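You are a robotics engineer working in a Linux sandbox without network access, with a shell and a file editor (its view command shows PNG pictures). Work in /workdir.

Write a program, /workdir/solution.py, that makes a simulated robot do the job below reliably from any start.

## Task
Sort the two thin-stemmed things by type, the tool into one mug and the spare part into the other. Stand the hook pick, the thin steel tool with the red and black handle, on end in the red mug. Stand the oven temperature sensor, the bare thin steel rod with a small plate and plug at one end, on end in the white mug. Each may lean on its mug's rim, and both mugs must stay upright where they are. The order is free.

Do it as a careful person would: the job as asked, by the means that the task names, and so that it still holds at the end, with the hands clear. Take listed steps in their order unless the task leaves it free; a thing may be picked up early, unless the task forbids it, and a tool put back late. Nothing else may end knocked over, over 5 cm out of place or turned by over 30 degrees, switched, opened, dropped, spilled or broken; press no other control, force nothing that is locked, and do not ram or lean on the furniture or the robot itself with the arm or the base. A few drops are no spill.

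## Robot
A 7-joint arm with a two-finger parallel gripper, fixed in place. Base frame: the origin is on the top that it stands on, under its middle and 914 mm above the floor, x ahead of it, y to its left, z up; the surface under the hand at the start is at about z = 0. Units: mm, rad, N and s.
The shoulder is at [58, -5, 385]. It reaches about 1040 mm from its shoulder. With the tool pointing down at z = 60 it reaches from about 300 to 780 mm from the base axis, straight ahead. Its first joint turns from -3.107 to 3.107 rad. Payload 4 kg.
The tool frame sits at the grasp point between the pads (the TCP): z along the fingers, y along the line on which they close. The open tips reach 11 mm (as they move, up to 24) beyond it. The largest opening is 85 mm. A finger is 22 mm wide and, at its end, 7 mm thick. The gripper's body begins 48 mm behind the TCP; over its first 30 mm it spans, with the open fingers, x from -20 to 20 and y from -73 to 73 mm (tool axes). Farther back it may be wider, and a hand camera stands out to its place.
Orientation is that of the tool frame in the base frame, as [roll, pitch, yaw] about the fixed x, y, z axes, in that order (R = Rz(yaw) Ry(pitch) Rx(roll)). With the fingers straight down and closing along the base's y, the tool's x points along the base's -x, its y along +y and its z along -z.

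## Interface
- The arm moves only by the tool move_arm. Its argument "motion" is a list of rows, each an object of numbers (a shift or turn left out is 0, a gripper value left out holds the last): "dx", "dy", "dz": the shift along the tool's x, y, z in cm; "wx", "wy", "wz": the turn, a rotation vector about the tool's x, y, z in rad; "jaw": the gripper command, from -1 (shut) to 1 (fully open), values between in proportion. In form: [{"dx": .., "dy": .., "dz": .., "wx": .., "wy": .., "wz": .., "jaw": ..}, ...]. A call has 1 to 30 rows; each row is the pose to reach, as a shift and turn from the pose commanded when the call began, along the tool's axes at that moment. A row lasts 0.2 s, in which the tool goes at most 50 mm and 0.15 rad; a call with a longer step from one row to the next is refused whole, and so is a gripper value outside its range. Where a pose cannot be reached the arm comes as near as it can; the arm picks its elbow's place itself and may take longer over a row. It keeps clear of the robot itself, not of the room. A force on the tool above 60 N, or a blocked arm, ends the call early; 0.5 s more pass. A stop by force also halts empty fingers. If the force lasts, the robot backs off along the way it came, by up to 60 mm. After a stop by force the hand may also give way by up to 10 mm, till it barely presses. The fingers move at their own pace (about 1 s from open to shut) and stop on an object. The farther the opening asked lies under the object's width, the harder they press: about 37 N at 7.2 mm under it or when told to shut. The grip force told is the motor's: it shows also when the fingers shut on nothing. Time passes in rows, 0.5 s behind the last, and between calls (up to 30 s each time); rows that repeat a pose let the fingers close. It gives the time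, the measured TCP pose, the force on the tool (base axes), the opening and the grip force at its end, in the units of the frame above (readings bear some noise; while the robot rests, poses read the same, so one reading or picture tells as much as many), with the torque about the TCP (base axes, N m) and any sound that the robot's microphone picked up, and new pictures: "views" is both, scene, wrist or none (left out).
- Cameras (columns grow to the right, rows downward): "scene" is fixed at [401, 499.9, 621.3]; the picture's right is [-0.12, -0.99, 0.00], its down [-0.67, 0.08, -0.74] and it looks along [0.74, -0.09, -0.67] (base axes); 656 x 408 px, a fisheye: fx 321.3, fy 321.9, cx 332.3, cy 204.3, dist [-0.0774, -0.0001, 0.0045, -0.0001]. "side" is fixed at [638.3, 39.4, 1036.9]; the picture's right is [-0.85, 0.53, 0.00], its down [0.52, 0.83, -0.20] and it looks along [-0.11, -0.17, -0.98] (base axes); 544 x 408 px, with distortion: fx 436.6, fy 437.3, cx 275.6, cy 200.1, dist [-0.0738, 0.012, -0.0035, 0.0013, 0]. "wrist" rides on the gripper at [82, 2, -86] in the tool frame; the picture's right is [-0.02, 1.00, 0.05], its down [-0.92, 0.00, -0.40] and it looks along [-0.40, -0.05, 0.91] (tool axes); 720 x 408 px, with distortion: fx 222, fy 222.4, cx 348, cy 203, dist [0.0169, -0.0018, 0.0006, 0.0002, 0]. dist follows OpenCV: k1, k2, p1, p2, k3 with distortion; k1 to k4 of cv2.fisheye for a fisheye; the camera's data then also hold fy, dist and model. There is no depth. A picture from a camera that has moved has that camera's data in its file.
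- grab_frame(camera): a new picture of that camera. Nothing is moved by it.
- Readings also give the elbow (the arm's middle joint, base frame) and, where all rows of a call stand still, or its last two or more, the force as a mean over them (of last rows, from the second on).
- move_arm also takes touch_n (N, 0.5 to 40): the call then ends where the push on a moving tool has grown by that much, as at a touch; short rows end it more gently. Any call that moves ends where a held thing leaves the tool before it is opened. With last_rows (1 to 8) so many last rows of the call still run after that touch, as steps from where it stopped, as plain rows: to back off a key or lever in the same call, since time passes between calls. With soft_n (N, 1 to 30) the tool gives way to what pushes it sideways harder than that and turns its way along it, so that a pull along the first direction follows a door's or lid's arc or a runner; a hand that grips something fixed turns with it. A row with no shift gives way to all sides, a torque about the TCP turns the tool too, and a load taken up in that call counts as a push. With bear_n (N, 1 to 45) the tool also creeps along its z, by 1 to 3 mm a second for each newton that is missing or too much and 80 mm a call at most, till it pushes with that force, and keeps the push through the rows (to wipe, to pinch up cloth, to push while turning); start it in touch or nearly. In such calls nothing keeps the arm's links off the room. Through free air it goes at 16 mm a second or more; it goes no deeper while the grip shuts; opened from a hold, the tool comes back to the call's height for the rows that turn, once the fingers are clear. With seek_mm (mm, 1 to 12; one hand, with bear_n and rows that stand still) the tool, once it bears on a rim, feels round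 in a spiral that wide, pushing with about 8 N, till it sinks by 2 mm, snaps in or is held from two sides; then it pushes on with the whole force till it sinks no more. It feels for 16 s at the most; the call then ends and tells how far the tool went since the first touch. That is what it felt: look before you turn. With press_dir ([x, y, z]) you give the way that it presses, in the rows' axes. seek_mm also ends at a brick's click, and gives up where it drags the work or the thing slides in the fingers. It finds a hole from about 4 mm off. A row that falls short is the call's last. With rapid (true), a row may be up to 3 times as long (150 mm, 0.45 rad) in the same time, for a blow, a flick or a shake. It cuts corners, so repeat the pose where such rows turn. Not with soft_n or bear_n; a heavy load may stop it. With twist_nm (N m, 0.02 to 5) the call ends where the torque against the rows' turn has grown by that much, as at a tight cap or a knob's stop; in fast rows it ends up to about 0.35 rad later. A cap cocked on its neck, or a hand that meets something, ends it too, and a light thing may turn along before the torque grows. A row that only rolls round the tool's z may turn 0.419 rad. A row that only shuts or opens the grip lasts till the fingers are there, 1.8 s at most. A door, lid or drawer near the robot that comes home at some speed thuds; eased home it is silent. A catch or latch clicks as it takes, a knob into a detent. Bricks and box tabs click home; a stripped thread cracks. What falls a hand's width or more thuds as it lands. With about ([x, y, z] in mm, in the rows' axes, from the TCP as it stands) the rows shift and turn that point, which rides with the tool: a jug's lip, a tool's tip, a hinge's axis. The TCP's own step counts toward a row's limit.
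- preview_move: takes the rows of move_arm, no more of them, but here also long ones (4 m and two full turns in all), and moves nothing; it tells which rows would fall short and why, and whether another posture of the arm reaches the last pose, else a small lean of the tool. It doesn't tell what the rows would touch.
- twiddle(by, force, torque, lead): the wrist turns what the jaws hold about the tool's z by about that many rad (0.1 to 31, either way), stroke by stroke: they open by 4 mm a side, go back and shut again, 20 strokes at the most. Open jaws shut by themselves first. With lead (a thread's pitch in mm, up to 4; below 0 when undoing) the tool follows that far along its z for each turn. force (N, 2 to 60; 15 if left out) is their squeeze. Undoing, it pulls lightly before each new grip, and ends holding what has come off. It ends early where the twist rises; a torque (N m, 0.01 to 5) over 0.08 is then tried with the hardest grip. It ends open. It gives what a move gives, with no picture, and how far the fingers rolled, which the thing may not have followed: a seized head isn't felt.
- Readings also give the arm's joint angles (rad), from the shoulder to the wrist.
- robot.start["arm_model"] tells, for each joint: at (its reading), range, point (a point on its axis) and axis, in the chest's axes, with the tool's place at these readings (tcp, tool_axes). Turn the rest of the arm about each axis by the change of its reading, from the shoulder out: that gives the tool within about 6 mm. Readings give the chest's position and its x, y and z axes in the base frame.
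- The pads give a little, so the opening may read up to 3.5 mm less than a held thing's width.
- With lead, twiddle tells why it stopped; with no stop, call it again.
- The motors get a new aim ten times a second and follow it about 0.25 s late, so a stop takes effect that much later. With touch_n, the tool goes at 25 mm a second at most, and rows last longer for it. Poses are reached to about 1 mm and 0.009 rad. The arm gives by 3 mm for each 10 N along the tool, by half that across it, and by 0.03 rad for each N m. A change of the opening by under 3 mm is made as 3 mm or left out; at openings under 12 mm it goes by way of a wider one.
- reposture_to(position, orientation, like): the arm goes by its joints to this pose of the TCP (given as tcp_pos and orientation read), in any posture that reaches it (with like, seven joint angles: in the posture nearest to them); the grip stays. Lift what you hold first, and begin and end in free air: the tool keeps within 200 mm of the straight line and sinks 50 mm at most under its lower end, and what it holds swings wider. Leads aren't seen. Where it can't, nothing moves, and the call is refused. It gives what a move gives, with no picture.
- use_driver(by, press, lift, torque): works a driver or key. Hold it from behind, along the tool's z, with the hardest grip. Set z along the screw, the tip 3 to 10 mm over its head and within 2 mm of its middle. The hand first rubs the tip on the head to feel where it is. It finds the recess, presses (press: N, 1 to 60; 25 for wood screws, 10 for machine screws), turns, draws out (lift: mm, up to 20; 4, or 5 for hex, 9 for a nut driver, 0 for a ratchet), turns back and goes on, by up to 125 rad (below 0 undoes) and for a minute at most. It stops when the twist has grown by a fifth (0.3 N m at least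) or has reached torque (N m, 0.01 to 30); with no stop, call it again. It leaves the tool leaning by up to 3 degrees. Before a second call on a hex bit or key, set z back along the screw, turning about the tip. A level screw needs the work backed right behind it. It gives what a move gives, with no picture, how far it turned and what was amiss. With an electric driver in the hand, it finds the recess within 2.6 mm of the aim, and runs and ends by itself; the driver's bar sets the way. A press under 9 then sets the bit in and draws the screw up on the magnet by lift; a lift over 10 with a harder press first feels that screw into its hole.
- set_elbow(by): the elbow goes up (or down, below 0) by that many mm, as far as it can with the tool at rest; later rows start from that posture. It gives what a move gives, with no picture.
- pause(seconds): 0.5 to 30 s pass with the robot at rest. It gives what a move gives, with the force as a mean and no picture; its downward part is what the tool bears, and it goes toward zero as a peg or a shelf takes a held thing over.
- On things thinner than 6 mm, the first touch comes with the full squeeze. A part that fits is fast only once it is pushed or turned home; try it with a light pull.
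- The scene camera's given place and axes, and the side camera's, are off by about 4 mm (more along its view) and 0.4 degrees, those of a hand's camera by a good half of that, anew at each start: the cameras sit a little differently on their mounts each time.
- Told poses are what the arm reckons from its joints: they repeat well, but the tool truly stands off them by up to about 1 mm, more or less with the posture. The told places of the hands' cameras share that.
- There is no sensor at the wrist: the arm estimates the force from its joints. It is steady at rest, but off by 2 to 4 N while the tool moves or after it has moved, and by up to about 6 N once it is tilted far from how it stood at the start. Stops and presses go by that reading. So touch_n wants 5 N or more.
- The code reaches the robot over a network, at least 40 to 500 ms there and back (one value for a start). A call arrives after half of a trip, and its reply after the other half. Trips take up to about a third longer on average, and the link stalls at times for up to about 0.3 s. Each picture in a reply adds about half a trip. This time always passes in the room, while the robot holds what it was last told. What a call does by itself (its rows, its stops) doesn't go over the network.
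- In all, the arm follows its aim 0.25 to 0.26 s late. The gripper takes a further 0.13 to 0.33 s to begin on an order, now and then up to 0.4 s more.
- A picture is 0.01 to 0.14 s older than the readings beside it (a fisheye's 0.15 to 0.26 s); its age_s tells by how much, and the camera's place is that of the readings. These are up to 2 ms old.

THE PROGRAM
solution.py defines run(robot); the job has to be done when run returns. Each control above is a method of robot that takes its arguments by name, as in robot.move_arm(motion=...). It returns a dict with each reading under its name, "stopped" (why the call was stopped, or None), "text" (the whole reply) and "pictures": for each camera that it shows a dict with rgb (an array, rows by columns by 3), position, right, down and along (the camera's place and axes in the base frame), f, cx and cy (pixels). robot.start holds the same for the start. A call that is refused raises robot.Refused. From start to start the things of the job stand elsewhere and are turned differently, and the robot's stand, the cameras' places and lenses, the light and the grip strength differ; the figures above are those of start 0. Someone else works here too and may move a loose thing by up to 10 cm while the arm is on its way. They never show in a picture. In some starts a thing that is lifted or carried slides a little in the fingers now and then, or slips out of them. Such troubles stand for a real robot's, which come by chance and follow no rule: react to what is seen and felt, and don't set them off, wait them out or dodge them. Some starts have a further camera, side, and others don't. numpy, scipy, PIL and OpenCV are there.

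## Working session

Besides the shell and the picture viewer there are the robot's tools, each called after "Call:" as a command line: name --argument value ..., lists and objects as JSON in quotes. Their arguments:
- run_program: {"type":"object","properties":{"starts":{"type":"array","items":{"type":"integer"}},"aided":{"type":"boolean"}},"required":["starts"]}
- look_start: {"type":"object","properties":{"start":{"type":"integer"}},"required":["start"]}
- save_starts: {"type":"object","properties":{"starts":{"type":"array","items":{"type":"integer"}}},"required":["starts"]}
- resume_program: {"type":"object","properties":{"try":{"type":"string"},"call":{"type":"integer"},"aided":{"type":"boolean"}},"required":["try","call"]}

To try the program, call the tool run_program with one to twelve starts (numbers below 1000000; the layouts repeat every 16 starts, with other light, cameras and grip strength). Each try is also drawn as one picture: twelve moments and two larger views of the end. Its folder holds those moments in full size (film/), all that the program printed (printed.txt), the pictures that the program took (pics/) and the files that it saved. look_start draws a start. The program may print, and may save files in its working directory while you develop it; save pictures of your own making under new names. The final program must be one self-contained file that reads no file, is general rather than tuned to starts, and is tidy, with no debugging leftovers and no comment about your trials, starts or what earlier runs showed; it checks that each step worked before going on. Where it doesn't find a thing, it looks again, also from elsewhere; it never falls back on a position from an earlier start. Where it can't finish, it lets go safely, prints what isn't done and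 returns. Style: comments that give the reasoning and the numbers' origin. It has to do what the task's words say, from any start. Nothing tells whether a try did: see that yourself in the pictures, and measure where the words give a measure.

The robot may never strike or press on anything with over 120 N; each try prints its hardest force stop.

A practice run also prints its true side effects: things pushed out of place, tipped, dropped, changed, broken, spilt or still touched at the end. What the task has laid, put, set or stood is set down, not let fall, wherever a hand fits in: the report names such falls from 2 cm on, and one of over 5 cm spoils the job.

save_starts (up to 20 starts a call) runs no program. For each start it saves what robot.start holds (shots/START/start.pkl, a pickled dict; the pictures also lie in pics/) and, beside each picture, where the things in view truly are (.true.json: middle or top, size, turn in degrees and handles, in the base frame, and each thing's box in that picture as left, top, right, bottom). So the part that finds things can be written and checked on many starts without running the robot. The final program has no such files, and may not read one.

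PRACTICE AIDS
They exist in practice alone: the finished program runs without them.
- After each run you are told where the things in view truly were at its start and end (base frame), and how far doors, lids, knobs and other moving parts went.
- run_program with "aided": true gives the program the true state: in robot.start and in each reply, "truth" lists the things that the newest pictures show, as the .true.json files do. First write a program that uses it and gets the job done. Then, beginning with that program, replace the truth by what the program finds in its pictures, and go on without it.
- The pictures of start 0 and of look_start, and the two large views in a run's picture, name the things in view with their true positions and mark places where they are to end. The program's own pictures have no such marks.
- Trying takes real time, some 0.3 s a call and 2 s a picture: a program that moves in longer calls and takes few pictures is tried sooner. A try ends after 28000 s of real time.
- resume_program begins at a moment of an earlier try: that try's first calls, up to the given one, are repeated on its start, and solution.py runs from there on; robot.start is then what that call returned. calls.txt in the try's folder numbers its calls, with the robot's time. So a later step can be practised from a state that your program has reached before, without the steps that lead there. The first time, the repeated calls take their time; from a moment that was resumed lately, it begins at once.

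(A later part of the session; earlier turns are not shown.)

```bash
cd /workdir && cat parts/g_plan.py parts/x_truth.py parts/x_aided2.py
```

```text
# ------------------------------------------------------------------ planning

HOLD_AT = 125            # from the foot; the pads then end 20 above a mug's rim
HOVER = 40               # no higher, or the wrist meets the wall cabinets
SLOPE = np.radians(68)   # a thing this steep spans from a mug's middle to its rim
LET_GO = 22              # opening that frees a stem
BACK_OFF = 45
PAD = 7                  # a finger's thickness at its end


def thing_axes(axis, roll=0.0):
    """Columns: towards the foot, across the stem (level but for the roll), down."""
    across = unit(np.cross(UP, axis))
    return np.stack([-axis, across, np.cross(-axis, across)], -1) @ spin(X, roll)


def tool_for(pose, hold, roll=0.0):
    """The TCP and tool axes that bring a thing, held as hold tells, to a pose."""
    tool = thing_axes(pose.axis, roll) @ np.stack([-hold.axis, Y, np.cross(-hold.axis, Y)])
    return pose.foot - tool @ hold.foot, tool


def tight(clearance):
    """The cost of a narrow gap. Costs are reckoned in mm of the hand's travel."""
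    return 40 * np.maximum(30 - clearance, 0)


@dataclass
class Grip:
    """A way to take a lying thing, with the camera facing its heavy end.

    Pitch leans the hand back over the stem, so that it need not lie flat once
    the thing is upright. Roll leans it sideways, which buys reach but lifts one
    finger off the counter."""
    thing: Thing
    along: float
    pitch: float
    roll: float

    @property
    def width(self):
        return 2 * float(self.thing.radius(self.along))

    @property
    def opening(self):
        return self.width + 19

    @property
    def bite(self):
        """How far the pads reach past the thing's axis with one on the counter."""
        height = np.interp(self.along, (0, self.thing.length), self.thing.rests)
        lost = (self.width / 2 + 2 + PAD) * abs(np.sin(self.roll))
        return (height - lost) / np.cos(self.roll)

    @property
    def hold(self):
        to_foot, _, down = spin(Y, self.pitch)
        between_pads = tip_reach(self.width) * UP - (self.bite - 11 * abs(np.sin(self.pitch))) * down
        return Pose(between_pads + self.along * to_foot, -to_foot)

    def down(self, pose):
        return thing_axes(pose.axis, self.roll)[..., 2]


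def reach_lying(hand, grip, pose, hold=None):
    """Hovering postures from which the grip can be lowered onto lying poses,
    with the index of the pose and a cost for each."""
    pose = Pose(np.atleast_2d(pose.foot), np.atleast_2d(pose.axis))
    tcp, tool = tool_for(pose, hold or grip.hold, grip.roll)
    q, index = hand.arm.solve(tcp, tool)
    low = hand.clearance(q, grip.opening, ignore=[grip.thing], touching=True)
    q, good = hand.arm.follow(q, (tcp - HOVER * grip.down(pose))[index], tool[index])
    high = hand.clearance(q, grip.opening, ignore=[grip.thing], touching=True)
    good &= (low > 6) & (high > 10)
    return q[good], index[good], tight(np.minimum(low, high))[good]


def standing_pose(mug, lean):
    """Heavy end in the mug's middle and just off its floor, the stem a few mm
    short of the rim at the heading lean."""
    out = heading(lean)
    return Pose(mug.top - 8 * out + (mug.FLOOR + 3 - mug.HEIGHT) * UP,
                np.cos(SLOPE) * out + np.sin(SLOPE) * UP)


def way_out(lean):
    """From a standing pose to one 18 above the rim. It slants a little with the
    stem, which keeps the fingers from under anything that hangs over the mug."""
    return 12 * heading(lean) + (Mug.HEIGHT - Mug.FLOOR + 15) * UP


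def reach_mug(hand, thing, hold):
    """Postures over the mug from which the thing can be lowered and left, with
    its (lean, roll about its stem) and a cost for each."""
    lean, roll = combos(np.radians(np.arange(0, 360, 15)), np.radians(np.arange(-120, 121, 30)))
    tcp, tool = tool_for(standing_pose(hand.room.mugs[thing.mug], lean), hold, roll)
    q, index = hand.arm.solve(tcp + way_out(lean), tool)
    gap = hand.clearance(q, 6, (thing, hold), [thing, thing.mug])
    q, index, gap = (a[gap > 10] for a in (q, index, gap))
    tcp, tool, lean, roll = (a[index] for a in (tcp, tool, lean, roll))
    low, good = hand.arm.follow(q, tcp, tool)
    for part in (0.25, 0.5, 0.75, 1):
        gap = np.minimum(gap, hand.clearance(q + part * (low - q), 6, (thing, hold),
                                             [thing, thing.mug], touching=True))
    away, leaves = hand.arm.follow(low, tcp - BACK_OFF * tool[:, :, 2], tool)
    for part in (0, 0.5, 1):
        gap = np.minimum(gap, hand.clearance(low + part * (away - low), LET_GO, ignore=[thing]))
    good &= leaves & (gap > 8)
    return q[good], np.c_[lean, roll][good], (tight(gap) + 200 * np.abs(roll))[good]


def standing_grips(hand, thing):
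    """For each pitch that lets the camera watch the heavy end and the hand reach
    the mug, a function that gives the cost from a posture on to the mug."""
    found = {}
    for pitch in np.radians([0, 8, 15, 22, 30, 38]):
        hold = Grip(thing, HOLD_AT, pitch, 0.0).hold
        if hand.in_sight(np.zeros((1, 3)), np.eye(3), hold.at([thing.head[0] * 0.8]))[0]:
            over, _, cost = reach_mug(hand, thing, hold)
            if len(over):
                cost = cost + 1000 * abs(pitch - np.radians(22))
                found[pitch] = lambda q, over=over, cost=cost: (
                    hand.travel(q[:, None], over) + cost).min(1)
    return found


def plan_grips(hand, thing, pose, to_mug):
    """(grips, hovering postures, costs) for taking the thing straight to its mug
    or, if to_mug is None, just for shifting it, where a slighter bite will do."""
    rolls = np.radians(np.arange(-28, 29, 4))
    if to_mug is None:
        choices = itertools.product(thing.handholds, np.radians([-30, -15, 0, 15, 30]), rolls)
    else:
        choices = itertools.product([HOLD_AT], to_mug, rolls)
    grips, postures, costs = [], [], []
    for grip in (Grip(thing, *choice) for choice in choices):
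        if grip.bite > (1.0 if to_mug is None else 3.3):
            q, _, cost = reach_lying(hand, grip, pose)
            onward = 1000 * abs(grip.pitch) if to_mug is None else to_mug[grip.pitch](q)
            cost = (cost + onward + 0.3 * hand.travel(q, hand.posture)
                    + 8000 / min(grip.bite, 6) + 1000 * abs(grip.roll))
            grips += [grip] * len(q)
            postures += list(q)
            costs += list(cost)
    return grips, np.array(postures), costs


def plan_lay_down(hand, grip, hold, to_mug):
    """(lying poses, hovering postures, costs) on free counter. The cheap ones are
    those from which a grip leads straight to the mug, or else those near them."""
    room, thing, count = hand.room, grip.thing, 4000
    middles = room.to_base(hand.random.uniform((300, -520, 0), (room.end, -120, 0), (count, 3)))
    yaws = hand.random.uniform(0, 2 * np.pi, count)
    feet = middles - thing.length / 2 * heading(yaws)
    poses = [thing.lying(*foot[:2], yaw, room.height) for foot, yaw in zip(feet, yaws)]
    points = np.array([pose.at(np.linspace(0, thing.length, 12)) for pose in poses])
    space = np.min([room.loose(points, [thing]), room.fittings(points),
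                    -room.to_room(points)[..., 1] - 60], 0).min(1)
    free = np.argsort(-np.minimum(space, 40), kind="stable")[:500]
    poses, points, space = [poses[i] for i in free], points[free], space[free]
    spots = Pose(points[:, 0], unit(points[:, -1] - points[:, 0]))
    q, index, cost = reach_lying(hand, grip, spots, hold)
    onward = np.full(len(q), 20000.0)
    for pitch, way_to_mug in to_mug.items():
        again, spot, narrow = reach_lying(hand, Grip(thing, HOLD_AT, pitch, 0.0), spots)
        apart = np.linalg.norm(points[index, None, ::11] - points[spot, ::11], axis=-1).sum(-1)
        then = np.where(apart > 0, 4000 + 20 * apart, 0.3 * hand.travel(q[:, None], again))
        onward = np.minimum(onward, (then + 2 * narrow + way_to_mug(again)).min(1, initial=np.inf))
    crowded = 40 * np.maximum(70 - space, 0) + 1000 * np.maximum(35 - space, 0)
    return ([poses[i] for i in index], q,
            cost + onward + crowded[index] + hand.travel(q, hand.posture))


def true_pose(thing,t,z0):
    a=np.radians(t['yaw'])+(np.pi if thing is SENSOR else 0)
    return thing.lying(*(np.array(t['centre'])-thing.length/2*heading(a))[:2],a,z0)
def true_mug(t):
    a=np.radians(t['yaw']);return Mug(np.r_[t['centre'][:2],t['foot_top_z'][0]+95]-19*heading(a),39,a)
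def true_room(room,T,end):
    mugs=sorted([t for t in T if t['name']=='mug'],key=lambda t:room.to_room(np.array(t['centre']))[1])
    z0=mugs[0]['foot_top_z'][0];room.origin[2]=z0;room.end=end
    for c,t in zip(['white','red'],[mugs[0],mugs[-1]]): room.mugs[c]=true_mug(t)
    cells=room.to_base(np.moveaxis(np.mgrid[:105,:85,:42],0,-1)*8+room.CORNER);occ=np.zeros(cells.shape[:3],bool)
    for t in T:
        if 'size' in t and t['name'] not in('mug',PICK.name,SENSOR.name):
            l=(cells-t['centre'])@spin(UP,np.radians(t['yaw']));h=np.array(t['size'])/2+3
            occ|=(np.abs(l)<h).all(-1)
            if t['name']=='impact driver': occ|=(np.abs(l-(60,0,58))<(90,9,9)).all(-1)|(np.abs(l-(60,0,58))<(30,16,16)).all(-1)
    room.clutter=ndimage.distance_transform_edt(~occ)*8
    for thing in (PICK,SENSOR):
        t=[t for t in T if t['name']==thing.name]
        if t and t[-1]['centre'][2]<z0+25: room.things[thing]=true_pose(thing,t[-1],z0)
import pickle,time
LOG=[];DBG=open('debug.txt','w')
def dbg(*a): print(*a,file=DBG,flush=True)
class Job:
    def __init__(s,robot):
        s.hand=hand=Hand(robot);views=[hand.lens];s.T={}
        look=hand.look;s.tag='start';s.thing=None
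        def look2():
            v=look();r=dict(hand.reading);r['pictures']={'wrist':{k:x for k,x in r['pictures']['wrist'].items() if k!='rgb'}}
            LOG.append((s.tag,s.thing and s.thing.name,r,hand.load and (hand.load[1].foot,hand.load[1].axis)));pickle.dump(LOG,open('log.pkl','wb'))
            for t in r['truth']:
                if 'size' not in t: continue
                key=t['name']
                if key in('mug','range knob','knob bezel'):
                    old=[k for k in s.T if k[0]==key];d=[np.linalg.norm(np.subtract(s.T[k]['centre'],t['centre'])) for k in old]
                    key=(key,len(old)) if len(old)<2 and min(d,default=99)>30 else old[int(np.argmin(d))]
                if key in s.T and np.linalg.norm(np.subtract(s.T[key]['centre'],t['centre']))>3 and not(s.thing and key==s.thing.name and s.touched): dbg('  MOVED',s.tag,r['time_s'],key,s.T[key]['centre'],s.T[key]['yaw'],t['centre'],t['yaw'])
                s.T[key]=t
            s.show(s.tag);return v
        hand.look=look2;s.touched=False
        tp=hand._take_posture
        def tp2(q):
            tp(q);e=np.abs(hand.posture-q).max()
            if e>.08: dbg('  posture off',e.round(2),np.linalg.norm(hand.arm.forward(q[None])[2][0,3]-hand.reading['elbow']).round())
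        hand._take_posture=tp2
        while not (edge:=find_front_edge(views,0)):
            hand.glide(hand.tcp-80*unit(hand.tcp*(1,1,0))+15*UP);views.append(hand.look())
        s.room=hand.room=Room(*edge)
    def show(s,tag):
        r=s.hand.reading;p,R=tool_pose(r)
        dbg(tag,r['time_s'],r['tcp_pos'],'F',r['ft_force'],'w',r['width'],r['grasp_force'],(r['stopped'] or '')[:70],[(t['centre'],t['yaw'],t['tilt'],t['foot_top_z'],((np.array(t['centre'])-p)@R).round(1).tolist()) for t in r.get('truth',[]) if s.thing and t['name']==s.thing.name],[l for l in r['text'].split('\n') if 'sound' in l or 'heard' in l])
    def survey(s):
        hand,room=s.hand,s.room;s.tag='survey';views=[]
        for eye,(u0,u1) in [((400,-120,470),(250,650)),((560,130,480),(300,900)),((700,-170,440),(550,950))]:
            pts=room.to_base(np.c_[tuple(combos(np.linspace(u0,u1,5),np.linspace(-560,0,5),[0]))])
            views.append(hand.look_from(room.to_base(eye),pts))
        room.place(*find_front_edge(views,room.height),room.height)
        true_room(room,list(s.T.values()),950)
    def touch(s,down,far):
        s.hand.glide(s.hand.tcp+far*down,step=1,touch_n=6);s.show('touch')
    def sort(s,thing):
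        hand,room=s.hand,s.room;s.thing=thing;s.touched=False
        pose=room.things[thing];s.tag='close'
        around=pose.at(np.linspace(0,thing.length,5));around=np.vstack([around+o for o in(40*X,-40*X,40*Y,-40*Y)])
        hand.look_from(pose.at(80)+room.axes@(-40,70,250),around,30)
        pose=room.things[thing]=true_pose(thing,s.T[thing.name],room.height)
        to_mug=standing_grips(hand,thing)
        grips,q,c=plan_grips(hand,thing,pose,to_mug);direct=bool(grips)
        if not direct: grips,q,c=plan_grips(hand,thing,pose,None)
        hand.jaws(40)
        grip=grips[hand.go(q,c)];dbg(f'GRIP {thing.name} {grip.along} p{np.degrees(grip.pitch):.0f} r{np.degrees(grip.roll):.0f} b{grip.bite:.1f}',direct)
        s.tag='hover';hand.look();new=true_pose(thing,s.T[thing.name],room.height)
        if np.linalg.norm(new.foot-pose.foot)>8: raise Setback('moved')
        tcp,tool=tool_for(pose,grip.hold,grip.roll);down=grip.down(pose)
        hand.jaws(grip.opening);hand.glide(tcp-12*down,tool,step=5,touch_n=10);s.tag='near';hand.look();s.touched=True
        s.touch(down,22)
        if abs(grip.roll)>.1 and grip.bite<5: hand.jaws(grip.width+5);s.touch(down,8)
        hand.jaws(0);p,R=tool_pose(hand.reading);hold=Pose((pose.foot-p)@R*(1,0,1),unit(pose.axis@R*(1,0,1)))
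        hand.load=(thing,hold);del room.things[thing];dbg('hold',hold.foot.round(1),grip.hold.foot.round(1))
        s.tag='shut';hand.look()
        def held(tag):
            s.tag=tag;hand.look();chk()
        def chk():
            p,R=tool_pose(hand.reading)
            if np.linalg.norm(p+R@hold.at(thing.length/2)-s.T[thing.name]['centre'])>25: raise Setback('lost')
        hand.glide(hand.tcp-HOVER*down,step=10);s.show('lifted');held('lift')
        if not direct:
            poses,q,c=plan_lay_down(hand,grip,hold,to_mug);pose=poses[hand.go(q,c)];held('overlay')
            tcp,tool=tool_for(pose,hold,grip.roll);down=grip.down(pose)
            hand.glide(tcp-8*down,tool,step=5,touch_n=10);s.touch(down,14);hand.jaws(grip.opening);hand.load=None
            hand.glide(hand.tcp-HOVER*down);s.tag='laid';hand.look();room.things[thing]=true_pose(thing,s.T[thing.name],room.height);hand.jaws(60);return False
        mug=room.mugs[thing.mug];q,l,c=reach_mug(hand,thing,hold);best=q[(c+hand.travel(q,hand.posture)).argmin()]
        p,R=(a[0] for a in hand.arm.forward(best[None])[:2]);s.tag='mug'
        hand.look_from(p+R@hand.eye+60*UP,mug.top+48*heading(np.arange(12)*np.pi/6),40,then=best);chk()
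        old=mug.top;true_room(room,list(s.T.values()),950);mug=room.mugs[thing.mug]
        q,l,c=reach_mug(hand,thing,hold);lean,roll=l[hand.go(q,c+hand.travel(q,hand.posture))];dbg('STAND',np.degrees([lean-room.yaw,roll]).round())
        held('over');pose=standing_pose(mug,lean);tcp,tool=tool_for(pose,hold,roll)
        hand.glide(tcp+8*UP,tool,step=5,touch_n=8);s.show('lowered');s.touch(-UP,16);s.tag='in';hand.look()
        hand.jaws(LET_GO);hand.load=None;hand.glide(hand.tcp-BACK_OFF*hand.tool[:,2],step=8);room.things[thing]=pose
        s.tag='back';hand.look();s.tag='check'
        for off in [(-90,90,380),(60,160,380)]:
            hand.look_from(mug.top-95*UP+room.axes@off,mug.top+np.c_[tuple(combos([-70,70],[-70,70],[0,90]))])
        return True
def run(robot):
    np.set_printoptions(precision=2,suppress=True,linewidth=200)
    job=Job(robot);job.survey();hand=job.hand
    for thing in (SENSOR,PICK):
        for k in range(6):
            try:
                if thing not in job.room.things or job.sort(thing): break
            except Setback as e:
                dbg('SETBACK',e);job.show('setback');job.tag='setback';hand.look()
                if hand.load: hand.jaws(30);hand.load=None
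                job.survey()
```

```bash
cd /workdir && cut -c1-230 runs/006_start1/debug.txt | head -150
```

```text
survey 3.2 [482.8, -46.7, 390.1] F [0.2, 0.8, -1.0] w 85.1 0.1  [] []
survey 19.6 [583.9, 137.5, 418.9] F [0.6, -0.4, -0.4] w 85.1 0.1  [] []
survey 27.1 [627.3, -101.6, 347.2] F [0.5, 2.5, -0.8] w 85.1 0.1  [] []
close 32.2 [688.0, -155.1, 142.3] F [-0.6, 0.1, -0.1] w 85.1 0.1  [([769.0, -226.0, 3.0], 68.0, 1, [-6.0, 12.0], [8.5, 0.7, 175.8])] []
GRIP oven temperature sensor 125 p0 r-8 b3.4 True
hover 47.3 [746.6, -258.4, 61.6] F [0.2, 1.3, -1.4] w 40.6 0.0  [([769.0, -226.0, 3.0], 68.0, 1, [-6.0, 12.0], [37.2, 0.3, 60.0])] []
near 51.9 [750.5, -259.6, 34.0] F [-0.1, 0.8, 0.1] w 23.7 0.0  [([769.0, -226.0, 3.0], 68.0, 1, [-6.0, 12.0], [37.4, 0.1, 32.1])] []
touch 56.2 [752.3, -260.0, 23.3] F [0.0, 0.6, -0.3] w 23.7 0.7 stopped in row 18: the force on the tool changed by as much as was ask [([769.0, -226.0, 3.0], 68.0, 1, [-6.0, 12.0], [37.4, -0.3, 21.2])] []
touch 59.6 [752.3, -260.2, 22.6] F [0.4, 0.9, -0.5] w 9.6 0.2 stopped in row 6: the force on the tool changed by as much as was aske [([769.0, -226.0, 3.0], 68.0, 1, [-6.0, 12.0], [37.6, -0.2, 20.5])] []
hold [125.   -0.   20.9] [125.    0.   20.6]
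shut 62.2 [752.5, -260.2, 22.6] F [0.7, 0.9, -1.3] w 6.1 21.3  [([770.0, -226.0, 3.0], 68.0, 1, [-6.0, 12.0], [37.9, 0.4, 20.7])] []
lifted 64.0 [746.4, -258.2, 62.0] F [1.4, 0.2, -2.9] w 6.1 21.6  [([763.0, -224.0, 42.0], 68.0, 1, [33.0, 51.0], [37.5, -0.3, 20.9])] []
lift 64.9 [746.6, -258.2, 62.1] F [1.5, 0.0, -2.4] w 6.1 21.3  [([763.0, -224.0, 42.0], 68.0, 1, [33.0, 51.0], [37.5, -0.6, 20.9])] []
SETBACK a move ended early: None
setback 70.3 [812.6, -237.3, 62.4] F [-4.4, 0.6, -3.4] w 6.1 21.3  [([826.0, -200.0, 47.0], 82.0, 24, [25.0, 69.0], [37.4, -1.3, 20.1])] []
setback 71.2 [812.7, -237.1, 62.6] F [-4.4, 0.6, -3.5] w 6.1 21.0  [([826.0, -200.0, 47.0], 82.0, 24, [25.0, 69.0], [37.3, -1.4, 20.2])] []
survey 83.0 [476.8, -39.1, 418.9] F [0.7, 0.5, -0.7] w 30.1 0.1  [([837.0, -204.0, 3.0], 79.0, 1, [-6.0, 12.0], [-458.6, -4.8, 345.8])] []
survey 91.3 [533.4, 119.7, 420.4] F [-0.2, -0.5, -0.7] w 30.1 0.1  [([837.0, -204.0, 3.0], 79.0, 1, [-6.0, 12.0], [-129.2, 352.0, 480.2])] []
survey 98.4 [701.0, -56.9, 405.1] F [0.1, 1.1, -0.5] w 30.1 0.1  [([837.0, -204.0, 3.0], 79.0, 1, [-6.0, 12.0], [14.5, 41.0, 447.1])] []
close 104.2 [769.7, -143.7, 140.0] F [0.2, -0.7, -1.2] w 30.1 0.1  [([837.0, -204.0, 3.0], 79.0, 1, [-6.0, 12.0], [-3.9, 32.9, 160.7])] []
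SETBACK a move ended early: None
setback 113.9 [834.4, -171.7, 79.5] F [2.1, 3.0, 15.1] w 44.5 5.9  [([837.0, -204.0, 3.0], 79.0, 1, [-6.0, 12.0], [-33.4, -15.4, 74.5])] []
setback 114.8 [834.4, -171.7, 79.5] F [2.1, 3.1, 15.0] w 44.5 6.1  [([837.0, -204.0, 3.0], 79.0, 1, [-6.0, 12.0], [-33.4, -15.4, 74.5])] []
survey 125.6 [448.5, -29.6, 399.0] F [1.8, 0.2, -0.8] w 40.0 0.0  [([837.0, -204.0, 3.0], 79.0, 1, [-6.0, 12.0], [-439.4, -161.8, 344.8])] []
survey 135.6 [549.8, 162.7, 428.3] F [0.8, 0.5, -1.9] w 40.0 0.2  [([837.0, -204.0, 3.0], 79.0, 1, [-6.0, 12.0], [-103.7, 115.6, 611.3])] []
survey 141.0 [642.7, -37.5, 358.0] F [0.5, 1.7, -0.9] w 40.0 0.1  [([837.0, -204.0, 3.0], 79.0, 1, [-6.0, 12.0], [77.2, 73.4, 424.4])] []
close 145.9 [766.2, -186.3, 163.5] F [0.4, 1.0, -0.9] w 40.0 0.0  [([837.0, -204.0, 3.0], 79.0, 1, [-6.0, 12.0], [11.9, -53.7, 167.5])] []
SETBACK a move ended early: None
setback 154.8 [828.2, -184.8, 77.6] F [-2.1, -6.0, 16.4] w 42.9 5.0  [([837.0, -204.0, 3.0], 79.0, 1, [-6.0, 12.0], [-18.3, -10.9, 74.6])] []
setback 155.7 [828.2, -184.7, 77.6] F [-2.1, -6.2, 16.0] w 42.9 4.5  [([837.0, -204.0, 3.0], 79.0, 1, [-6.0, 12.0], [-18.3, -10.8, 74.6])] []
survey 167.7 [512.2, -60.6, 373.5] F [1.4, 0.9, -1.5] w 40.0 0.1  [([837.0, -204.0, 3.0], 79.0, 1, [-6.0, 12.0], [-401.9, -33.7, 317.3])] []
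survey 177.3 [576.6, 142.8, 420.0] F [1.7, 0.2, -0.5] w 40.0 0.2  [([837.0, -204.0, 3.0], 79.0, 1, [-6.0, 12.0], [-108.3, 271.9, 525.6])] []
survey 183.3 [680.8, -87.1, 339.0] F [0.7, 0.5, -1.8] w 40.0 0.0  [([837.0, -204.0, 3.0], 79.0, 1, [-6.0, 12.0], [61.2, 4.0, 383.7])] []
close 188.2 [730.0, -159.2, 154.9] F [0.2, 1.4, -0.7] w 40.0 0.0  [([837.0, -204.0, 3.0], 79.0, 1, [-6.0, 12.0], [40.4, -57.0, 177.9])] []
SETBACK a move ended early: None
setback 200.0 [827.5, -180.1, 70.8] F [-1.7, -4.4, 8.9] w 44.5 2.7  [([837.0, -204.0, 3.0], 79.0, 1, [-6.0, 12.0], [-22.6, -6.2, 68.6])] []
setback 200.9 [827.5, -180.1, 70.8] F [-1.6, -4.4, 9.0] w 44.5 3.1  [([837.0, -204.0, 3.0], 79.0, 1, [-6.0, 12.0], [-22.6, -6.2, 68.6])] []
survey 211.4 [492.3, -15.9, 381.0] F [0.1, 1.2, -2.0] w 40.3 0.2  [([837.0, -204.0, 3.0], 79.0, 1, [-6.0, 12.0], [-430.3, -159.0, 294.4])] []
survey 221.1 [582.3, 151.6, 465.7] F [-0.6, -0.2, -1.2] w 40.3 0.0  [([837.0, -204.0, 3.0], 79.0, 1, [-6.0, 12.0], [-90.0, 267.3, 570.9])] []
survey 227.9 [671.0, -76.5, 334.2] F [0.2, 1.2, -0.9] w 40.3 0.0  [([837.0, -204.0, 3.0], 79.0, 1, [-6.0, 12.0], [20.8, -32.8, 389.9])] []
close 232.6 [768.4, -123.4, 131.8] F [0.3, 0.9, -0.8] w 40.3 0.1  [([837.0, -204.0, 3.0], 79.0, 1, [-6.0, 12.0], [11.5, 6.5, 166.2])] []
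SETBACK a move ended early: None
setback 243.7 [831.9, -177.1, 77.8] F [3.4, -1.4, 15.4] w 44.5 6.6  [([837.0, -204.0, 3.0], 79.0, 1, [-6.0, 12.0], [-27.0, -12.6, 73.9])] []
setback 244.6 [831.8, -177.1, 77.8] F [3.4, -1.4, 15.2] w 44.5 5.6  [([837.0, -204.0, 3.0], 79.0, 1, [-6.0, 12.0], [-26.9, -12.5, 73.9])] []
survey 255.4 [462.1, -101.4, 436.4] F [1.0, 0.2, -1.0] w 40.0 0.1  [([837.0, -204.0, 3.0], 79.0, 1, [-6.0, 12.0], [-421.7, 99.1, 388.9])] []
survey 264.2 [580.8, 159.3, 430.7] F [-0.2, 0.7, -1.6] w 40.0 0.1  [([837.0, -204.0, 3.0], 79.0, 1, [-6.0, 12.0], [-157.9, 267.0, 533.2])] []
survey 269.1 [623.3, -79.8, 328.4] F [1.1, 1.2, -0.6] w 40.0 0.1  [([837.0, -204.0, 3.0], 79.0, 1, [-6.0, 12.0], [103.5, 89.4, 385.1])] []
close 274.2 [763.0, -135.5, 131.8] F [0.2, 0.9, -0.5] w 40.0 0.0  [([837.0, -204.0, 3.0], 79.0, 1, [-6.0, 12.0], [4.5, 17.1, 162.6])] []
SETBACK a move ended early: None
setback 283.9 [833.5, -173.0, 79.0] F [2.4, 2.2, 16.4] w 44.2 6.0  [([837.0, -204.0, 3.0], 79.0, 1, [-6.0, 12.0], [-32.0, -14.4, 74.3])] []
setback 284.8 [833.4, -173.0, 79.0] F [2.3, 2.2, 16.4] w 44.2 5.6  [([837.0, -204.0, 3.0], 79.0, 1, [-6.0, 12.0], [-32.0, -14.3, 74.3])] []
survey 296.3 [489.5, -48.1, 366.3] F [1.0, 0.3, -0.1] w 40.0 0.0  [([837.0, -204.0, 3.0], 79.0, 1, [-6.0, 12.0], [-430.6, -108.3, 282.7])] []
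survey 304.6 [557.7, 114.9, 415.7] F [-0.5, -0.7, -0.9] w 40.0 0.1  [([837.0, -204.0, 3.0], 79.0, 1, [-6.0, 12.0], [-179.6, 142.6, 545.4])] []
survey 310.8 [621.8, -95.7, 374.7] F [0.3, 0.7, -1.4] w 40.0 0.0  [([837.0, -204.0, 3.0], 79.0, 1, [-6.0, 12.0], [58.3, 60.9, 434.8])] []
  posture off 0.09 30.0
close 316.6 [520.9, -177.3, 148.1] F [1.6, 1.6, -0.4] w 40.0 0.0  [([591.0, -237.0, 7.0], -75.0, 23, [-7.0, 21.0], [23.9, -3.1, 166.8])] []
GRIP hook pick 125 p0 r16 b6.6 True
hover 328.0 [610.7, -248.4, 60.9] F [-0.7, 1.1, -1.5] w 40.0 0.1  [([591.0, -237.0, 7.0], -75.0, 23, [-7.0, 21.0], [16.1, -0.7, 56.2])] []
near 332.6 [603.1, -250.8, 34.0] F [0.5, 0.7, 0.0] w 22.1 0.0  [([591.0, -237.0, 7.0], -75.0, 23, [-7.0, 21.0], [16.4, -0.4, 28.2])] []
touch 336.9 [601.0, -251.4, 24.2] F [0.0, 1.0, 0.0] w 22.1 0.0 stopped in row 17: the force on the tool changed by as much as was ask [([591.0, -237.0, 7.0], -75.0, 23, [-7.0, 21.0], [16.5, -1.0, 18.2])] []
hold [125.   -0.   18.8] [125.    0.   17.4]
shut 339.4 [601.0, -251.4, 24.2] F [0.3, 1.1, -1.2] w 3.8 19.0  [([592.0, -237.0, 7.0], -75.0, 23, [-7.0, 21.0], [16.2, -0.1, 17.9])] []
lifted 341.1 [610.9, -249.1, 62.7] F [-0.1, 1.2, -1.2] w 0.0 18.3 stopped in row 4: the held thing left the tool; the commanded pose is  [([556.0, -253.0, 7.0], -72.0, 63, [-7.0, 21.0], [10.4, -36.7, 68.4])] []
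lift 342.0 [610.8, -249.1, 62.6] F [0.7, 1.2, -0.9] w 0.0 18.3  [([556.0, -253.0, 7.0], -72.0, 67, [-7.0, 20.0], [10.2, -36.7, 68.3])] []
SETBACK lost
setback 342.0 [610.8, -249.1, 62.6] F [0.7, 1.2, -0.9] w 0.0 18.3  [([556.0, -253.0, 7.0], -72.0, 67, [-7.0, 20.0], [10.2, -36.7, 68.3])] []
setback 343.0 [610.9, -249.1, 62.6] F [0.7, 1.2, -0.9] w 0.0 18.4  [([556.0, -253.0, 7.0], -72.0, 67, [-7.0, 20.0], [10.2, -36.7, 68.3])] []
survey 353.6 [431.4, -31.4, 422.6] F [1.6, 1.0, -1.3] w 30.1 0.0  [([556.0, -253.0, 7.0], -72.0, 67, [-7.0, 20.0], [-194.1, -77.6, 440.1])] []
survey 362.4 [561.3, 157.8, 407.0] F [0.8, 0.1, -2.2] w 30.1 0.1  [([556.0, -253.0, 7.0], -72.0, 67, [-7.0, 20.0], [-191.1, -100.9, 531.1])] []
survey 368.9 [674.9, -92.5, 395.7] F [1.4, 1.1, -0.4] w 30.1 0.0  [([556.0, -253.0, 7.0], -72.0, 67, [-7.0, 20.0], [-235.5, -7.5, 368.1])] []
close 381.1 [567.4, -187.2, 184.0] F [-0.1, 1.3, 0.5] w 30.1 0.1  [([556.0, -253.0, 7.0], -72.0, 67, [-7.0, 20.0], [-37.1, 61.4, 175.0])] []
GRIP hook pick 125 p0 r20 b6.0 True
hover 390.6 [580.2, -262.3, 60.6] F [0.1, 0.7, -1.0] w 40.0 0.0  [([556.0, -253.0, 7.0], -72.0, 67, [-7.0, 20.0], [16.0, -0.6, 57.4])] []
near 395.2 [570.6, -265.4, 34.8] F [-0.1, 0.7, 0.4] w 22.1 0.1  [([556.0, -253.0, 7.0], -72.0, 67, [-7.0, 20.0], [16.1, 0.1, 29.7])] []
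touch 399.5 [567.5, -266.3, 24.8] F [-1.1, 0.4, 1.7] w 21.8 0.1 stopped in row 17: the force on the tool changed by as much as was ask [([556.0, -253.0, 7.0], -72.0, 67, [-7.0, 20.0], [16.1, -0.3, 19.1])] []
hold [124.5   0.   20.2] [125.   0.  18.]
shut 402.0 [567.6, -266.2, 24.8] F [-0.2, 0.6, 0.1] w 3.8 18.6  [([556.0, -253.0, 7.0], -72.0, 67, [-7.0, 20.0], [16.0, -0.4, 19.2])] []
lifted 403.7 [580.6, -262.2, 62.6] F [-0.5, 1.1, -2.8] w 3.8 18.9  [([569.0, -249.0, 44.0], -73.0, 68, [30.0, 58.0], [16.1, -0.2, 19.9])] []
lift 404.6 [580.5, -262.0, 62.2] F [-0.3, 1.5, -2.5] w 3.8 18.7  [([569.0, -249.0, 44.0], -72.0, 67, [30.0, 58.0], [15.9, -0.3, 19.5])] []
mug 426.2 [528.8, 110.4, 193.1] F [-1.6, 0.7, 0.0] w 3.8 19.2  [([531.0, 116.0, 167.0], -127.0, 64, [90.0, 244.0], [17.0, 0.7, 20.7])] []
STAND [242.   0.]
over 432.1 [471.9, 43.9, 233.2] F [-0.1, 2.1, -1.5] w 3.8 18.0  [([466.0, 32.0, 210.0], -123.0, 82, [101.0, 319.0], [16.4, 1.0, 21.1])] []
lowered 436.7 [477.9, 53.7, 138.5] F [-1.1, 1.8, 0.0] w 3.8 19.6  [([471.0, 42.0, 115.0], -123.0, 82, [6.0, 225.0], [16.6, 0.0, 21.5])] []
touch 439.6 [478.2, 53.9, 133.4] F [-1.0, 1.2, 0.4] w 3.8 18.1 stopped in row 11: the force on the tool changed by as much as was ask [([472.0, 43.0, 110.0], -123.0, 82, [1.0, 219.0], [16.9, 0.2, 20.5])] []
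in 440.5 [478.2, 53.9, 133.4] F [-1.0, 1.2, 0.1] w 3.8 18.7  [([472.0, 43.0, 110.0], -122.0, 82, [1.0, 219.0], [16.9, 0.2, 20.5])] []
back 444.9 [499.0, 90.5, 150.0] F [-1.9, 1.7, -1.7] w 22.1 0.0  [([478.0, 39.0, 110.0], -106.0, 85, [1.0, 219.0], [16.1, 7.9, 66.1])] []
check 452.8 [509.6, 158.7, 278.9] F [-0.3, 1.5, -1.6] w 22.1 0.0  [([478.0, 39.0, 110.0], -106.0, 85, [1.0, 219.0], [0.7, -27.6, 207.6])] []
check 458.4 [509.7, 137.7, 335.6] F [-0.6, 0.0, -1.1] w 22.1 0.0  [([478.0, 39.0, 110.0], -106.0, 85, [1.0, 219.0], [-21.7, -33.3, 245.1])] []
```

```bash
cd /workdir && for s in 0 6 12; do echo == $s; grep -E "GRIP|STAND|MOVED|SETBACK|posture|^shut|^lift |^over|^in |^back|hold" runs/006_start$s/debug.txt | cut -c1-200; done
```

```text
== 0
GRIP oven temperature sensor 60 p15 r16 b3.2 False
  MOVED hover 34.5 oven temperature sensor [861.0, -187.0, 6.0] -93.0 [883.0, -238.0, 6.0] -91.0
SETBACK moved
  posture off 0.11 21.0
GRIP oven temperature sensor 60 p15 r24 b1.7 False
hold [58.3 -0.  39.7] [57.7  0.  40.6]
shut 92.7 [873.1, -258.2, 27.0] F [1.0, 0.5, 0.8] w 5.9 35.4  [([883.0, -238.0, 6.0], -91.0, 1, [-3.0, 14.0], [-26.0, -0.3, 16.5])] []
lift 95.0 [856.9, -257.5, 62.9] F [0.9, 1.7, -0.4] w 5.9 34.7  [([867.0, -237.0, 41.0], -91.0, 1, [32.0, 50.0], [-26.5, -0.2, 17.2])] []
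  posture off 0.1 14.0
  posture off 0.08 15.0
overlay 104.7 [816.2, -235.9, 63.6] F [-0.6, -0.3, 0.2] w 5.9 34.7  [([811.0, -214.0, 42.0], -54.0, 1, [33.0, 51.0], [-26.3, 0.6, 16.7])] []
GRIP oven temperature sensor 125 p22 r0 b5.0 True
hold [116.5   0.   70. ] [116.2   0.   70. ]
shut 139.7 [798.4, -165.8, 26.4] F [-0.1, 1.5, 1.1] w 5.6 35.2  [([826.0, -204.0, 6.0], -54.0, 1, [-3.0, 14.0], [35.4, 0.2, 37.2])] []
lift 142.1 [798.1, -165.4, 66.2] F [-1.8, 1.3, -1.0] w 5.6 35.3  [([825.0, -204.0, 45.0], -54.0, 1, [36.0, 54.0], [35.1, 1.0, 37.8])] []
  posture off 0.09 18.0
  posture off 0.09 21.0
STAND [180.   0.]
over 153.1 [425.9, -88.8, 245.4] F [0.3, 0.0, -0.5] w 5.6 35.1  [([423.0, -89.0, 194.0], 1.0, 68, [111.0, 278.0], [35.0, 0.3, 37.8])] []
in 160.6 [437.8, -88.9, 147.4] F [-0.8, 1.9, 2.1] w 5.6 34.8  [([430.0, -89.0, 93.0], 0.0, 75, [7.0, 179.0], [33.7, 0.2, 43.4])] []
back 164.6 [470.4, -89.3, 178.5] F [-0.2, -1.3, -1.1] w 22.0 0.1  [([430.0, -89.0, 93.0], 0.0, 75, [7.0, 179.0], [33.5, -0.2, 88.4])] []
  posture off 0.09 26.0
  posture off 0.09 20.0
  posture off 0.09 16.0
  posture off 0.1 13.0
  posture off 0.11 11.0
GRIP hook pick 125 p0 r12 b7.2 True
hold [125.2   0.   17.1] [125.    0.   16.8]
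shut 209.2 [665.1, -243.3, 26.1] F [0.1, 0.5, 0.1] w 3.6 32.4  [([659.0, -227.0, 10.0], -84.0, 24, [-4.0, 24.0], [16.8, -0.9, 16.7])] []
lift 211.6 [673.6, -242.3, 65.3] F [-0.2, -0.2, -1.8] w 3.6 32.2  [([668.0, -226.0, 49.0], -84.0, 24, [35.0, 63.0], [16.8, -0.3, 16.8])] []
STAND [180. -90.]
over 250.0 [456.7, 32.3, 229.4] F [-2.4, 1.2, -0.3] w 4.0 32.3  [([464.0, 16.0, 213.0], 179.0, 103, [107.0, 319.0], [17.9, 0.6, 16.4])] []
in 258.6 [469.2, 31.9, 125.2] F [-0.4, 1.2, 2.1] w 4.0 32.4  [([476.0, 15.0, 109.0], 179.0, 103, [3.0, 215.0], [17.5, 0.2, 16.9])] []
back 262.6 [468.6, 77.5, 125.0] F [-1.1, 3.2, 0.5] w 22.0 0.0  [([469.0, 18.0, 107.0], 173.0, 100, [3.0, 211.0], [16.7, -6.5, 59.5])] []
== 6
GRIP oven temperature sensor 60 p-15 r0 b6.2 False
  MOVED hover 49.2 oven temperature sensor [699.0, -297.0, 4.0] 67.0 [754.0, -276.0, 4.0] 64.0
SETBACK moved
  posture off 0.09 19.0
GRIP oven temperature sensor 60 p0 r-4 b5.4 False
hold [59.9 -0.  19.7] [60.   0.  18.5]
shut 119.3 [764.8, -250.9, 25.1] F [-0.8, 1.4, 0.8] w 5.6 34.9  [([753.0, -276.0, 5.0], 64.0, 1, [-4.0, 14.0], [-28.0, -0.9, 19.6])] []
lift 122.0 [762.1, -250.9, 64.0] F [-0.2, 1.3, -1.5] w 5.6 35.1  [([750.0, -276.0, 44.0], 64.0, 1, [35.0, 53.0], [-28.2, -1.1, 19.5])] []
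overlay 128.0 [771.0, -201.7, 64.8] F [1.1, 2.2, -0.6] w 5.6 34.7  [([748.0, -217.0, 46.0], 33.0, 3, [36.0, 55.0], [-28.0, -1.0, 18.3])] []
  posture off 0.09 13.0
  posture off 0.09 13.0
  posture off 0.09 20.0
GRIP oven temperature sensor 125 p38 r0 b5.0 True
hold [ 96.6  -0.  103.2] [ 97.4   0.  102.3]
shut 179.8 [706.2, -249.0, 25.8] F [-1.8, -0.8, -0.1] w 5.6 35.0  [([750.0, -219.0, 5.0], 33.0, 1, [-4.0, 13.0], [28.1, -1.1, 49.6])] []
lift 182.3 [705.3, -248.9, 65.2] F [-0.6, -1.2, -1.5] w 5.6 34.9  [([749.0, -219.0, 44.0], 33.0, 1, [35.0, 52.0], [27.8, -1.1, 49.8])] []
STAND [244.   0.]
over 202.7 [389.7, -138.6, 249.9] F [-0.5, 3.1, -1.1] w 5.6 35.4  [([388.0, -140.0, 192.0], 61.0, 72, [107.0, 277.0], [27.2, -0.7, 51.1])] []
in 212.1 [395.0, -128.3, 148.4] F [0.6, 3.1, 0.9] w 5.6 35.4  [([393.0, -130.0, 91.0], 61.0, 71, [6.0, 176.0], [26.6, -0.9, 50.9])] []
back 216.5 [406.7, -109.0, 187.0] F [0.3, 2.7, 0.2] w 22.0 0.1  [([392.0, -133.0, 89.0], 61.0, 68, [6.0, 173.0], [24.8, -0.6, 98.9])] []
  posture off 0.1 28.0
  posture off 0.09 14.0
  posture off 0.08 14.0
  posture off 0.11 13.0
GRIP hook pick 125 p0 r16 b6.6 True
hold [124.7   0.   19.2] [125.    0.   17.4]
shut 261.1 [611.0, -268.5, 26.9] F [0.3, 0.2, 0.5] w 4.0 32.7  [([606.0, -252.0, 9.0], -93.0, 23, [-6.0, 23.0], [16.2, -0.7, 18.9])] []
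lift 263.9 [622.8, -270.1, 65.0] F [-0.2, 2.4, -1.2] w 4.0 32.1  [([618.0, -253.0, 47.0], -93.0, 23, [33.0, 61.0], [16.8, -0.5, 18.9])] []
STAND [244.   0.]
over 310.7 [441.5, 6.9, 234.9] F [-1.2, 4.5, -0.6] w 4.0 31.3  [([436.0, -2.0, 213.0], -118.0, 75, [105.0, 320.0], [16.4, -0.2, 17.9])] []
in 319.8 [447.1, 16.6, 132.0] F [-0.2, 3.2, 0.7] w 4.0 32.9  [([442.0, 8.0, 110.0], -118.0, 75, [2.0, 217.0], [16.6, -0.0, 17.5])] []
back 324.4 [467.6, 52.9, 148.9] F [0.0, 2.9, 1.4] w 22.0 0.1  [([447.0, 2.0, 109.0], -107.0, 71, [2.0, 215.0], [16.5, 7.8, 65.4])] []
== 12
  posture off 0.11 18.0
  posture off 0.1 14.0
GRIP oven temperature sensor 60 p-30 r-8 b4.7 False
hold [52.6  0.  -5.6] [52.4  0.  -5.3]
shut 53.1 [849.1, -201.6, 26.8] F [0.5, -0.9, 0.0] w 5.9 20.2  [([862.0, -238.0, 5.0], 106.0, 1, [-4.0, 14.0], [-23.1, -0.5, 37.9])] []
lift 55.3 [844.7, -203.9, 65.8] F [-0.1, 0.0, 0.1] w 5.9 20.9  [([857.0, -241.0, 44.0], 106.0, 1, [35.0, 53.0], [-23.6, -1.2, 38.0])] []
  posture off 0.08 11.0
overlay 66.3 [545.8, -255.1, 66.2] F [2.1, 0.7, -0.1] w 5.9 20.5  [([507.0, -252.0, 45.0], -9.0, 1, [36.0, 53.0], [-23.6, 0.1, 37.5])] []
GRIP oven temperature sensor 125 p38 r0 b5.0 True
hold [ 97.5  -0.  102.5] [ 97.4   0.  102.3]
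shut 111.1 [454.9, -250.7, 24.9] F [1.8, 0.0, 2.6] w 5.5 20.2  [([507.0, -259.0, 5.0], -9.0, 1, [-4.0, 14.0], [28.6, -0.1, 48.6])] []
lift 113.5 [454.1, -250.6, 64.1] F [1.1, 1.5, 0.4] w 5.5 20.4  [([507.0, -259.0, 44.0], -9.0, 1, [35.0, 53.0], [29.1, -0.1, 49.3])] []
STAND [282.   0.]
over 129.0 [500.4, -162.2, 249.5] F [0.2, -0.3, 0.4] w 5.5 20.0  [([500.0, -162.0, 192.0], 105.0, 68, [109.0, 276.0], [29.0, -0.5, 49.7])] []
in 137.5 [497.3, -150.5, 146.0] F [0.9, -0.2, 1.2] w 5.5 20.4  [([497.0, -150.0, 89.0], 105.0, 67, [6.0, 173.0], [29.2, -0.4, 48.9])] []
back 141.5 [491.1, -129.0, 185.4] F [0.3, -0.8, -1.1] w 22.0 0.1  [([498.0, -155.0, 88.0], 105.0, 64, [6.0, 169.0], [25.9, -0.5, 97.7])] []
  posture off 0.1 11.0
GRIP hook pick 125 p0 r12 b7.2 True
hold [125.3  -0.   17.3] [125.    0.   16.8]
shut 181.5 [714.6, -172.4, 25.6] F [0.6, -1.2, -0.1] w 4.0 17.4  [([701.0, -162.0, 9.0], -51.0, 23, [-5.0, 23.0], [16.7, -0.5, 17.0])] []
lift 183.9 [720.9, -167.4, 64.3] F [1.9, -0.9, -1.5] w 4.0 17.8  [([707.0, -157.0, 48.0], -51.0, 23, [34.0, 63.0], [16.8, -0.8, 16.9])] []
STAND [267.   0.]
over 202.6 [481.3, -27.7, 234.7] F [1.8, -0.4, -1.7] w 4.0 17.3  [([481.0, -37.0, 213.0], -89.0, 72, [107.0, 319.0], [16.7, -0.3, 16.7])] []
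in 211.5 [481.9, -15.2, 130.1] F [2.4, 0.5, -0.8] w 4.0 17.3  [([482.0, -24.0, 108.0], -89.0, 71, [3.0, 214.0], [17.2, 0.1, 16.4])] []
back 215.4 [480.8, 26.4, 146.8] F [1.7, -0.8, -0.5] w 22.0 0.1  [([489.0, -30.0, 106.0], -81.0, 66, [2.0, 210.0], [17.0, 8.1, 67.5])] []
```

```bash
cd /workdir && cat sheet.py camlib.py tab.py && ls runs/006_start1 runs/006_start1/pics | head -30 && python3 sheet.py 006_start1 2 0,1,2,3,4,5
```

```text
import sys,glob,cv2,numpy as np
run=sys.argv[1];f=sorted(glob.glob(f'runs/{run}*/pics/*wrist.png'))
w=int(sys.argv[2]) if len(sys.argv)>2 else 4
if len(sys.argv)>3: f=[f[int(i)] for i in sys.argv[3].split(',')]
allf=sorted(glob.glob(f'runs/{run}*/pics/*wrist.png'))
ims=[]
for x in f:
    im=cv2.resize(cv2.imread(x),(1440//w,816//w),interpolation=cv2.INTER_AREA);cv2.putText(im,str(allf.index(x)),(4,18),0,.6,(0,200,0),2);ims.append(im)
while len(ims)%w: ims.append(ims[0]*0)
cv2.imwrite('v/a.png',np.vstack([np.hstack(ims[i:i+w]) for i in range(0,len(ims),w)]))
import numpy as np,cv2,pickle,json
def project(p,P):
    P=np.asarray(P,float); sh=P.shape[:-1]
    R=np.array([p['right'],p['down'],p['along']]); X=(P.reshape(-1,3)-p['position'])@R.T
    d=np.asarray(p['dist'])
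    if p.get('model')=='fisheye':
        r=np.hypot(X[:,0],X[:,1]); th=np.arctan2(r,X[:,2])
        td=th*(1+d[0]*th**2+d[1]*th**4+d[2]*th**6+d[3]*th**8)
        x=X[:,0]/r*td;y=X[:,1]/r*td
    else:
        a=X[:,0]/X[:,2];b=X[:,1]/X[:,2];r2=a*a+b*b
        k=1+d[0]*r2+d[1]*r2**2+d[4]*r2**3
        x=a*k+2*d[2]*a*b+d[3]*(r2+2*a*a);y=b*k+d[2]*(r2+2*b*b)+2*d[3]*a*b
        bad=(X[:,2]<1)|(r2>5); x[bad]=-99;y[bad]=-99
    return np.stack([x*p['f']+p['cx'],y*p['fy']+p['cy']],-1).reshape(sh+(2,))
def ortho(p,z,x0,x1,y0,y1,res):
    xs=np.arange(x0,x1,res);ys=np.arange(y1,y0,-res)
    X,Y=np.meshgrid(xs,ys);uv=project(p,np.stack([X,Y,np.full_like(X,z,dtype=float)],-1)).astype(np.float32)
    return cv2.remap(p['rgb'],uv[...,0],uv[...,1],cv2.INTER_CUBIC)
def start(s): return pickle.load(open(f'shots/{s}/start.pkl','rb'))
def loadpic(path):
    p=json.load(open(path[:-4]+'.json'))
    for k in ['position','right','down','along','dist']: p[k]=np.array(p[k])
    p['rgb']=cv2.imread(path)[...,::-1].copy(); return p
import json,pickle,glob,sys
def truth(s):
    T={}
    for c in ['scene','wrist','side']:
        try: j=json.load(open(f'shots/{s}/pics/000_{c}.true.json'))
        except Exception: continue
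        for t in j['things']:
            T[(t['name'],tuple(t['centre']) if 'centre' in t else None)]=t
    return list(T.values())
if __name__=='__main__':
  for s in range(20):
    d=pickle.load(open(f'shots/{s}/start.pkl','rb'))
    print(s,d['tcp_pos'],d['orientation'],d['joint angles'],list(d['pictures']), d['pictures']['scene']['position'], d['pictures'].get('side',{}).get('position'), d['pictures']['wrist']['position'],d['pictures']['wrist']['f'])
    for t in truth(s):
        if 'size' in t and t['name']!='battery pack': print('    ',t['name'],t['centre'],t['size'],t['yaw'],t['tilt'],t['foot_top_z'])
runs/006_start1:
calls.txt
debug.txt
film
film.png
log.pkl
pics
printed.txt
solution.py

runs/006_start1/pics:
000_scene.json
000_scene.png
000_side.json
000_side.png
000_wrist.json
000_wrist.png
002_wrist.json
002_wrist.png
009_wrist.json
009_wrist.png
013_wrist.json
013_wrist.png
017_wrist.json
017_wrist.png
027_wrist.json
027_wrist.png
031_wrist.json
031_wrist.png
038_wrist.json
```

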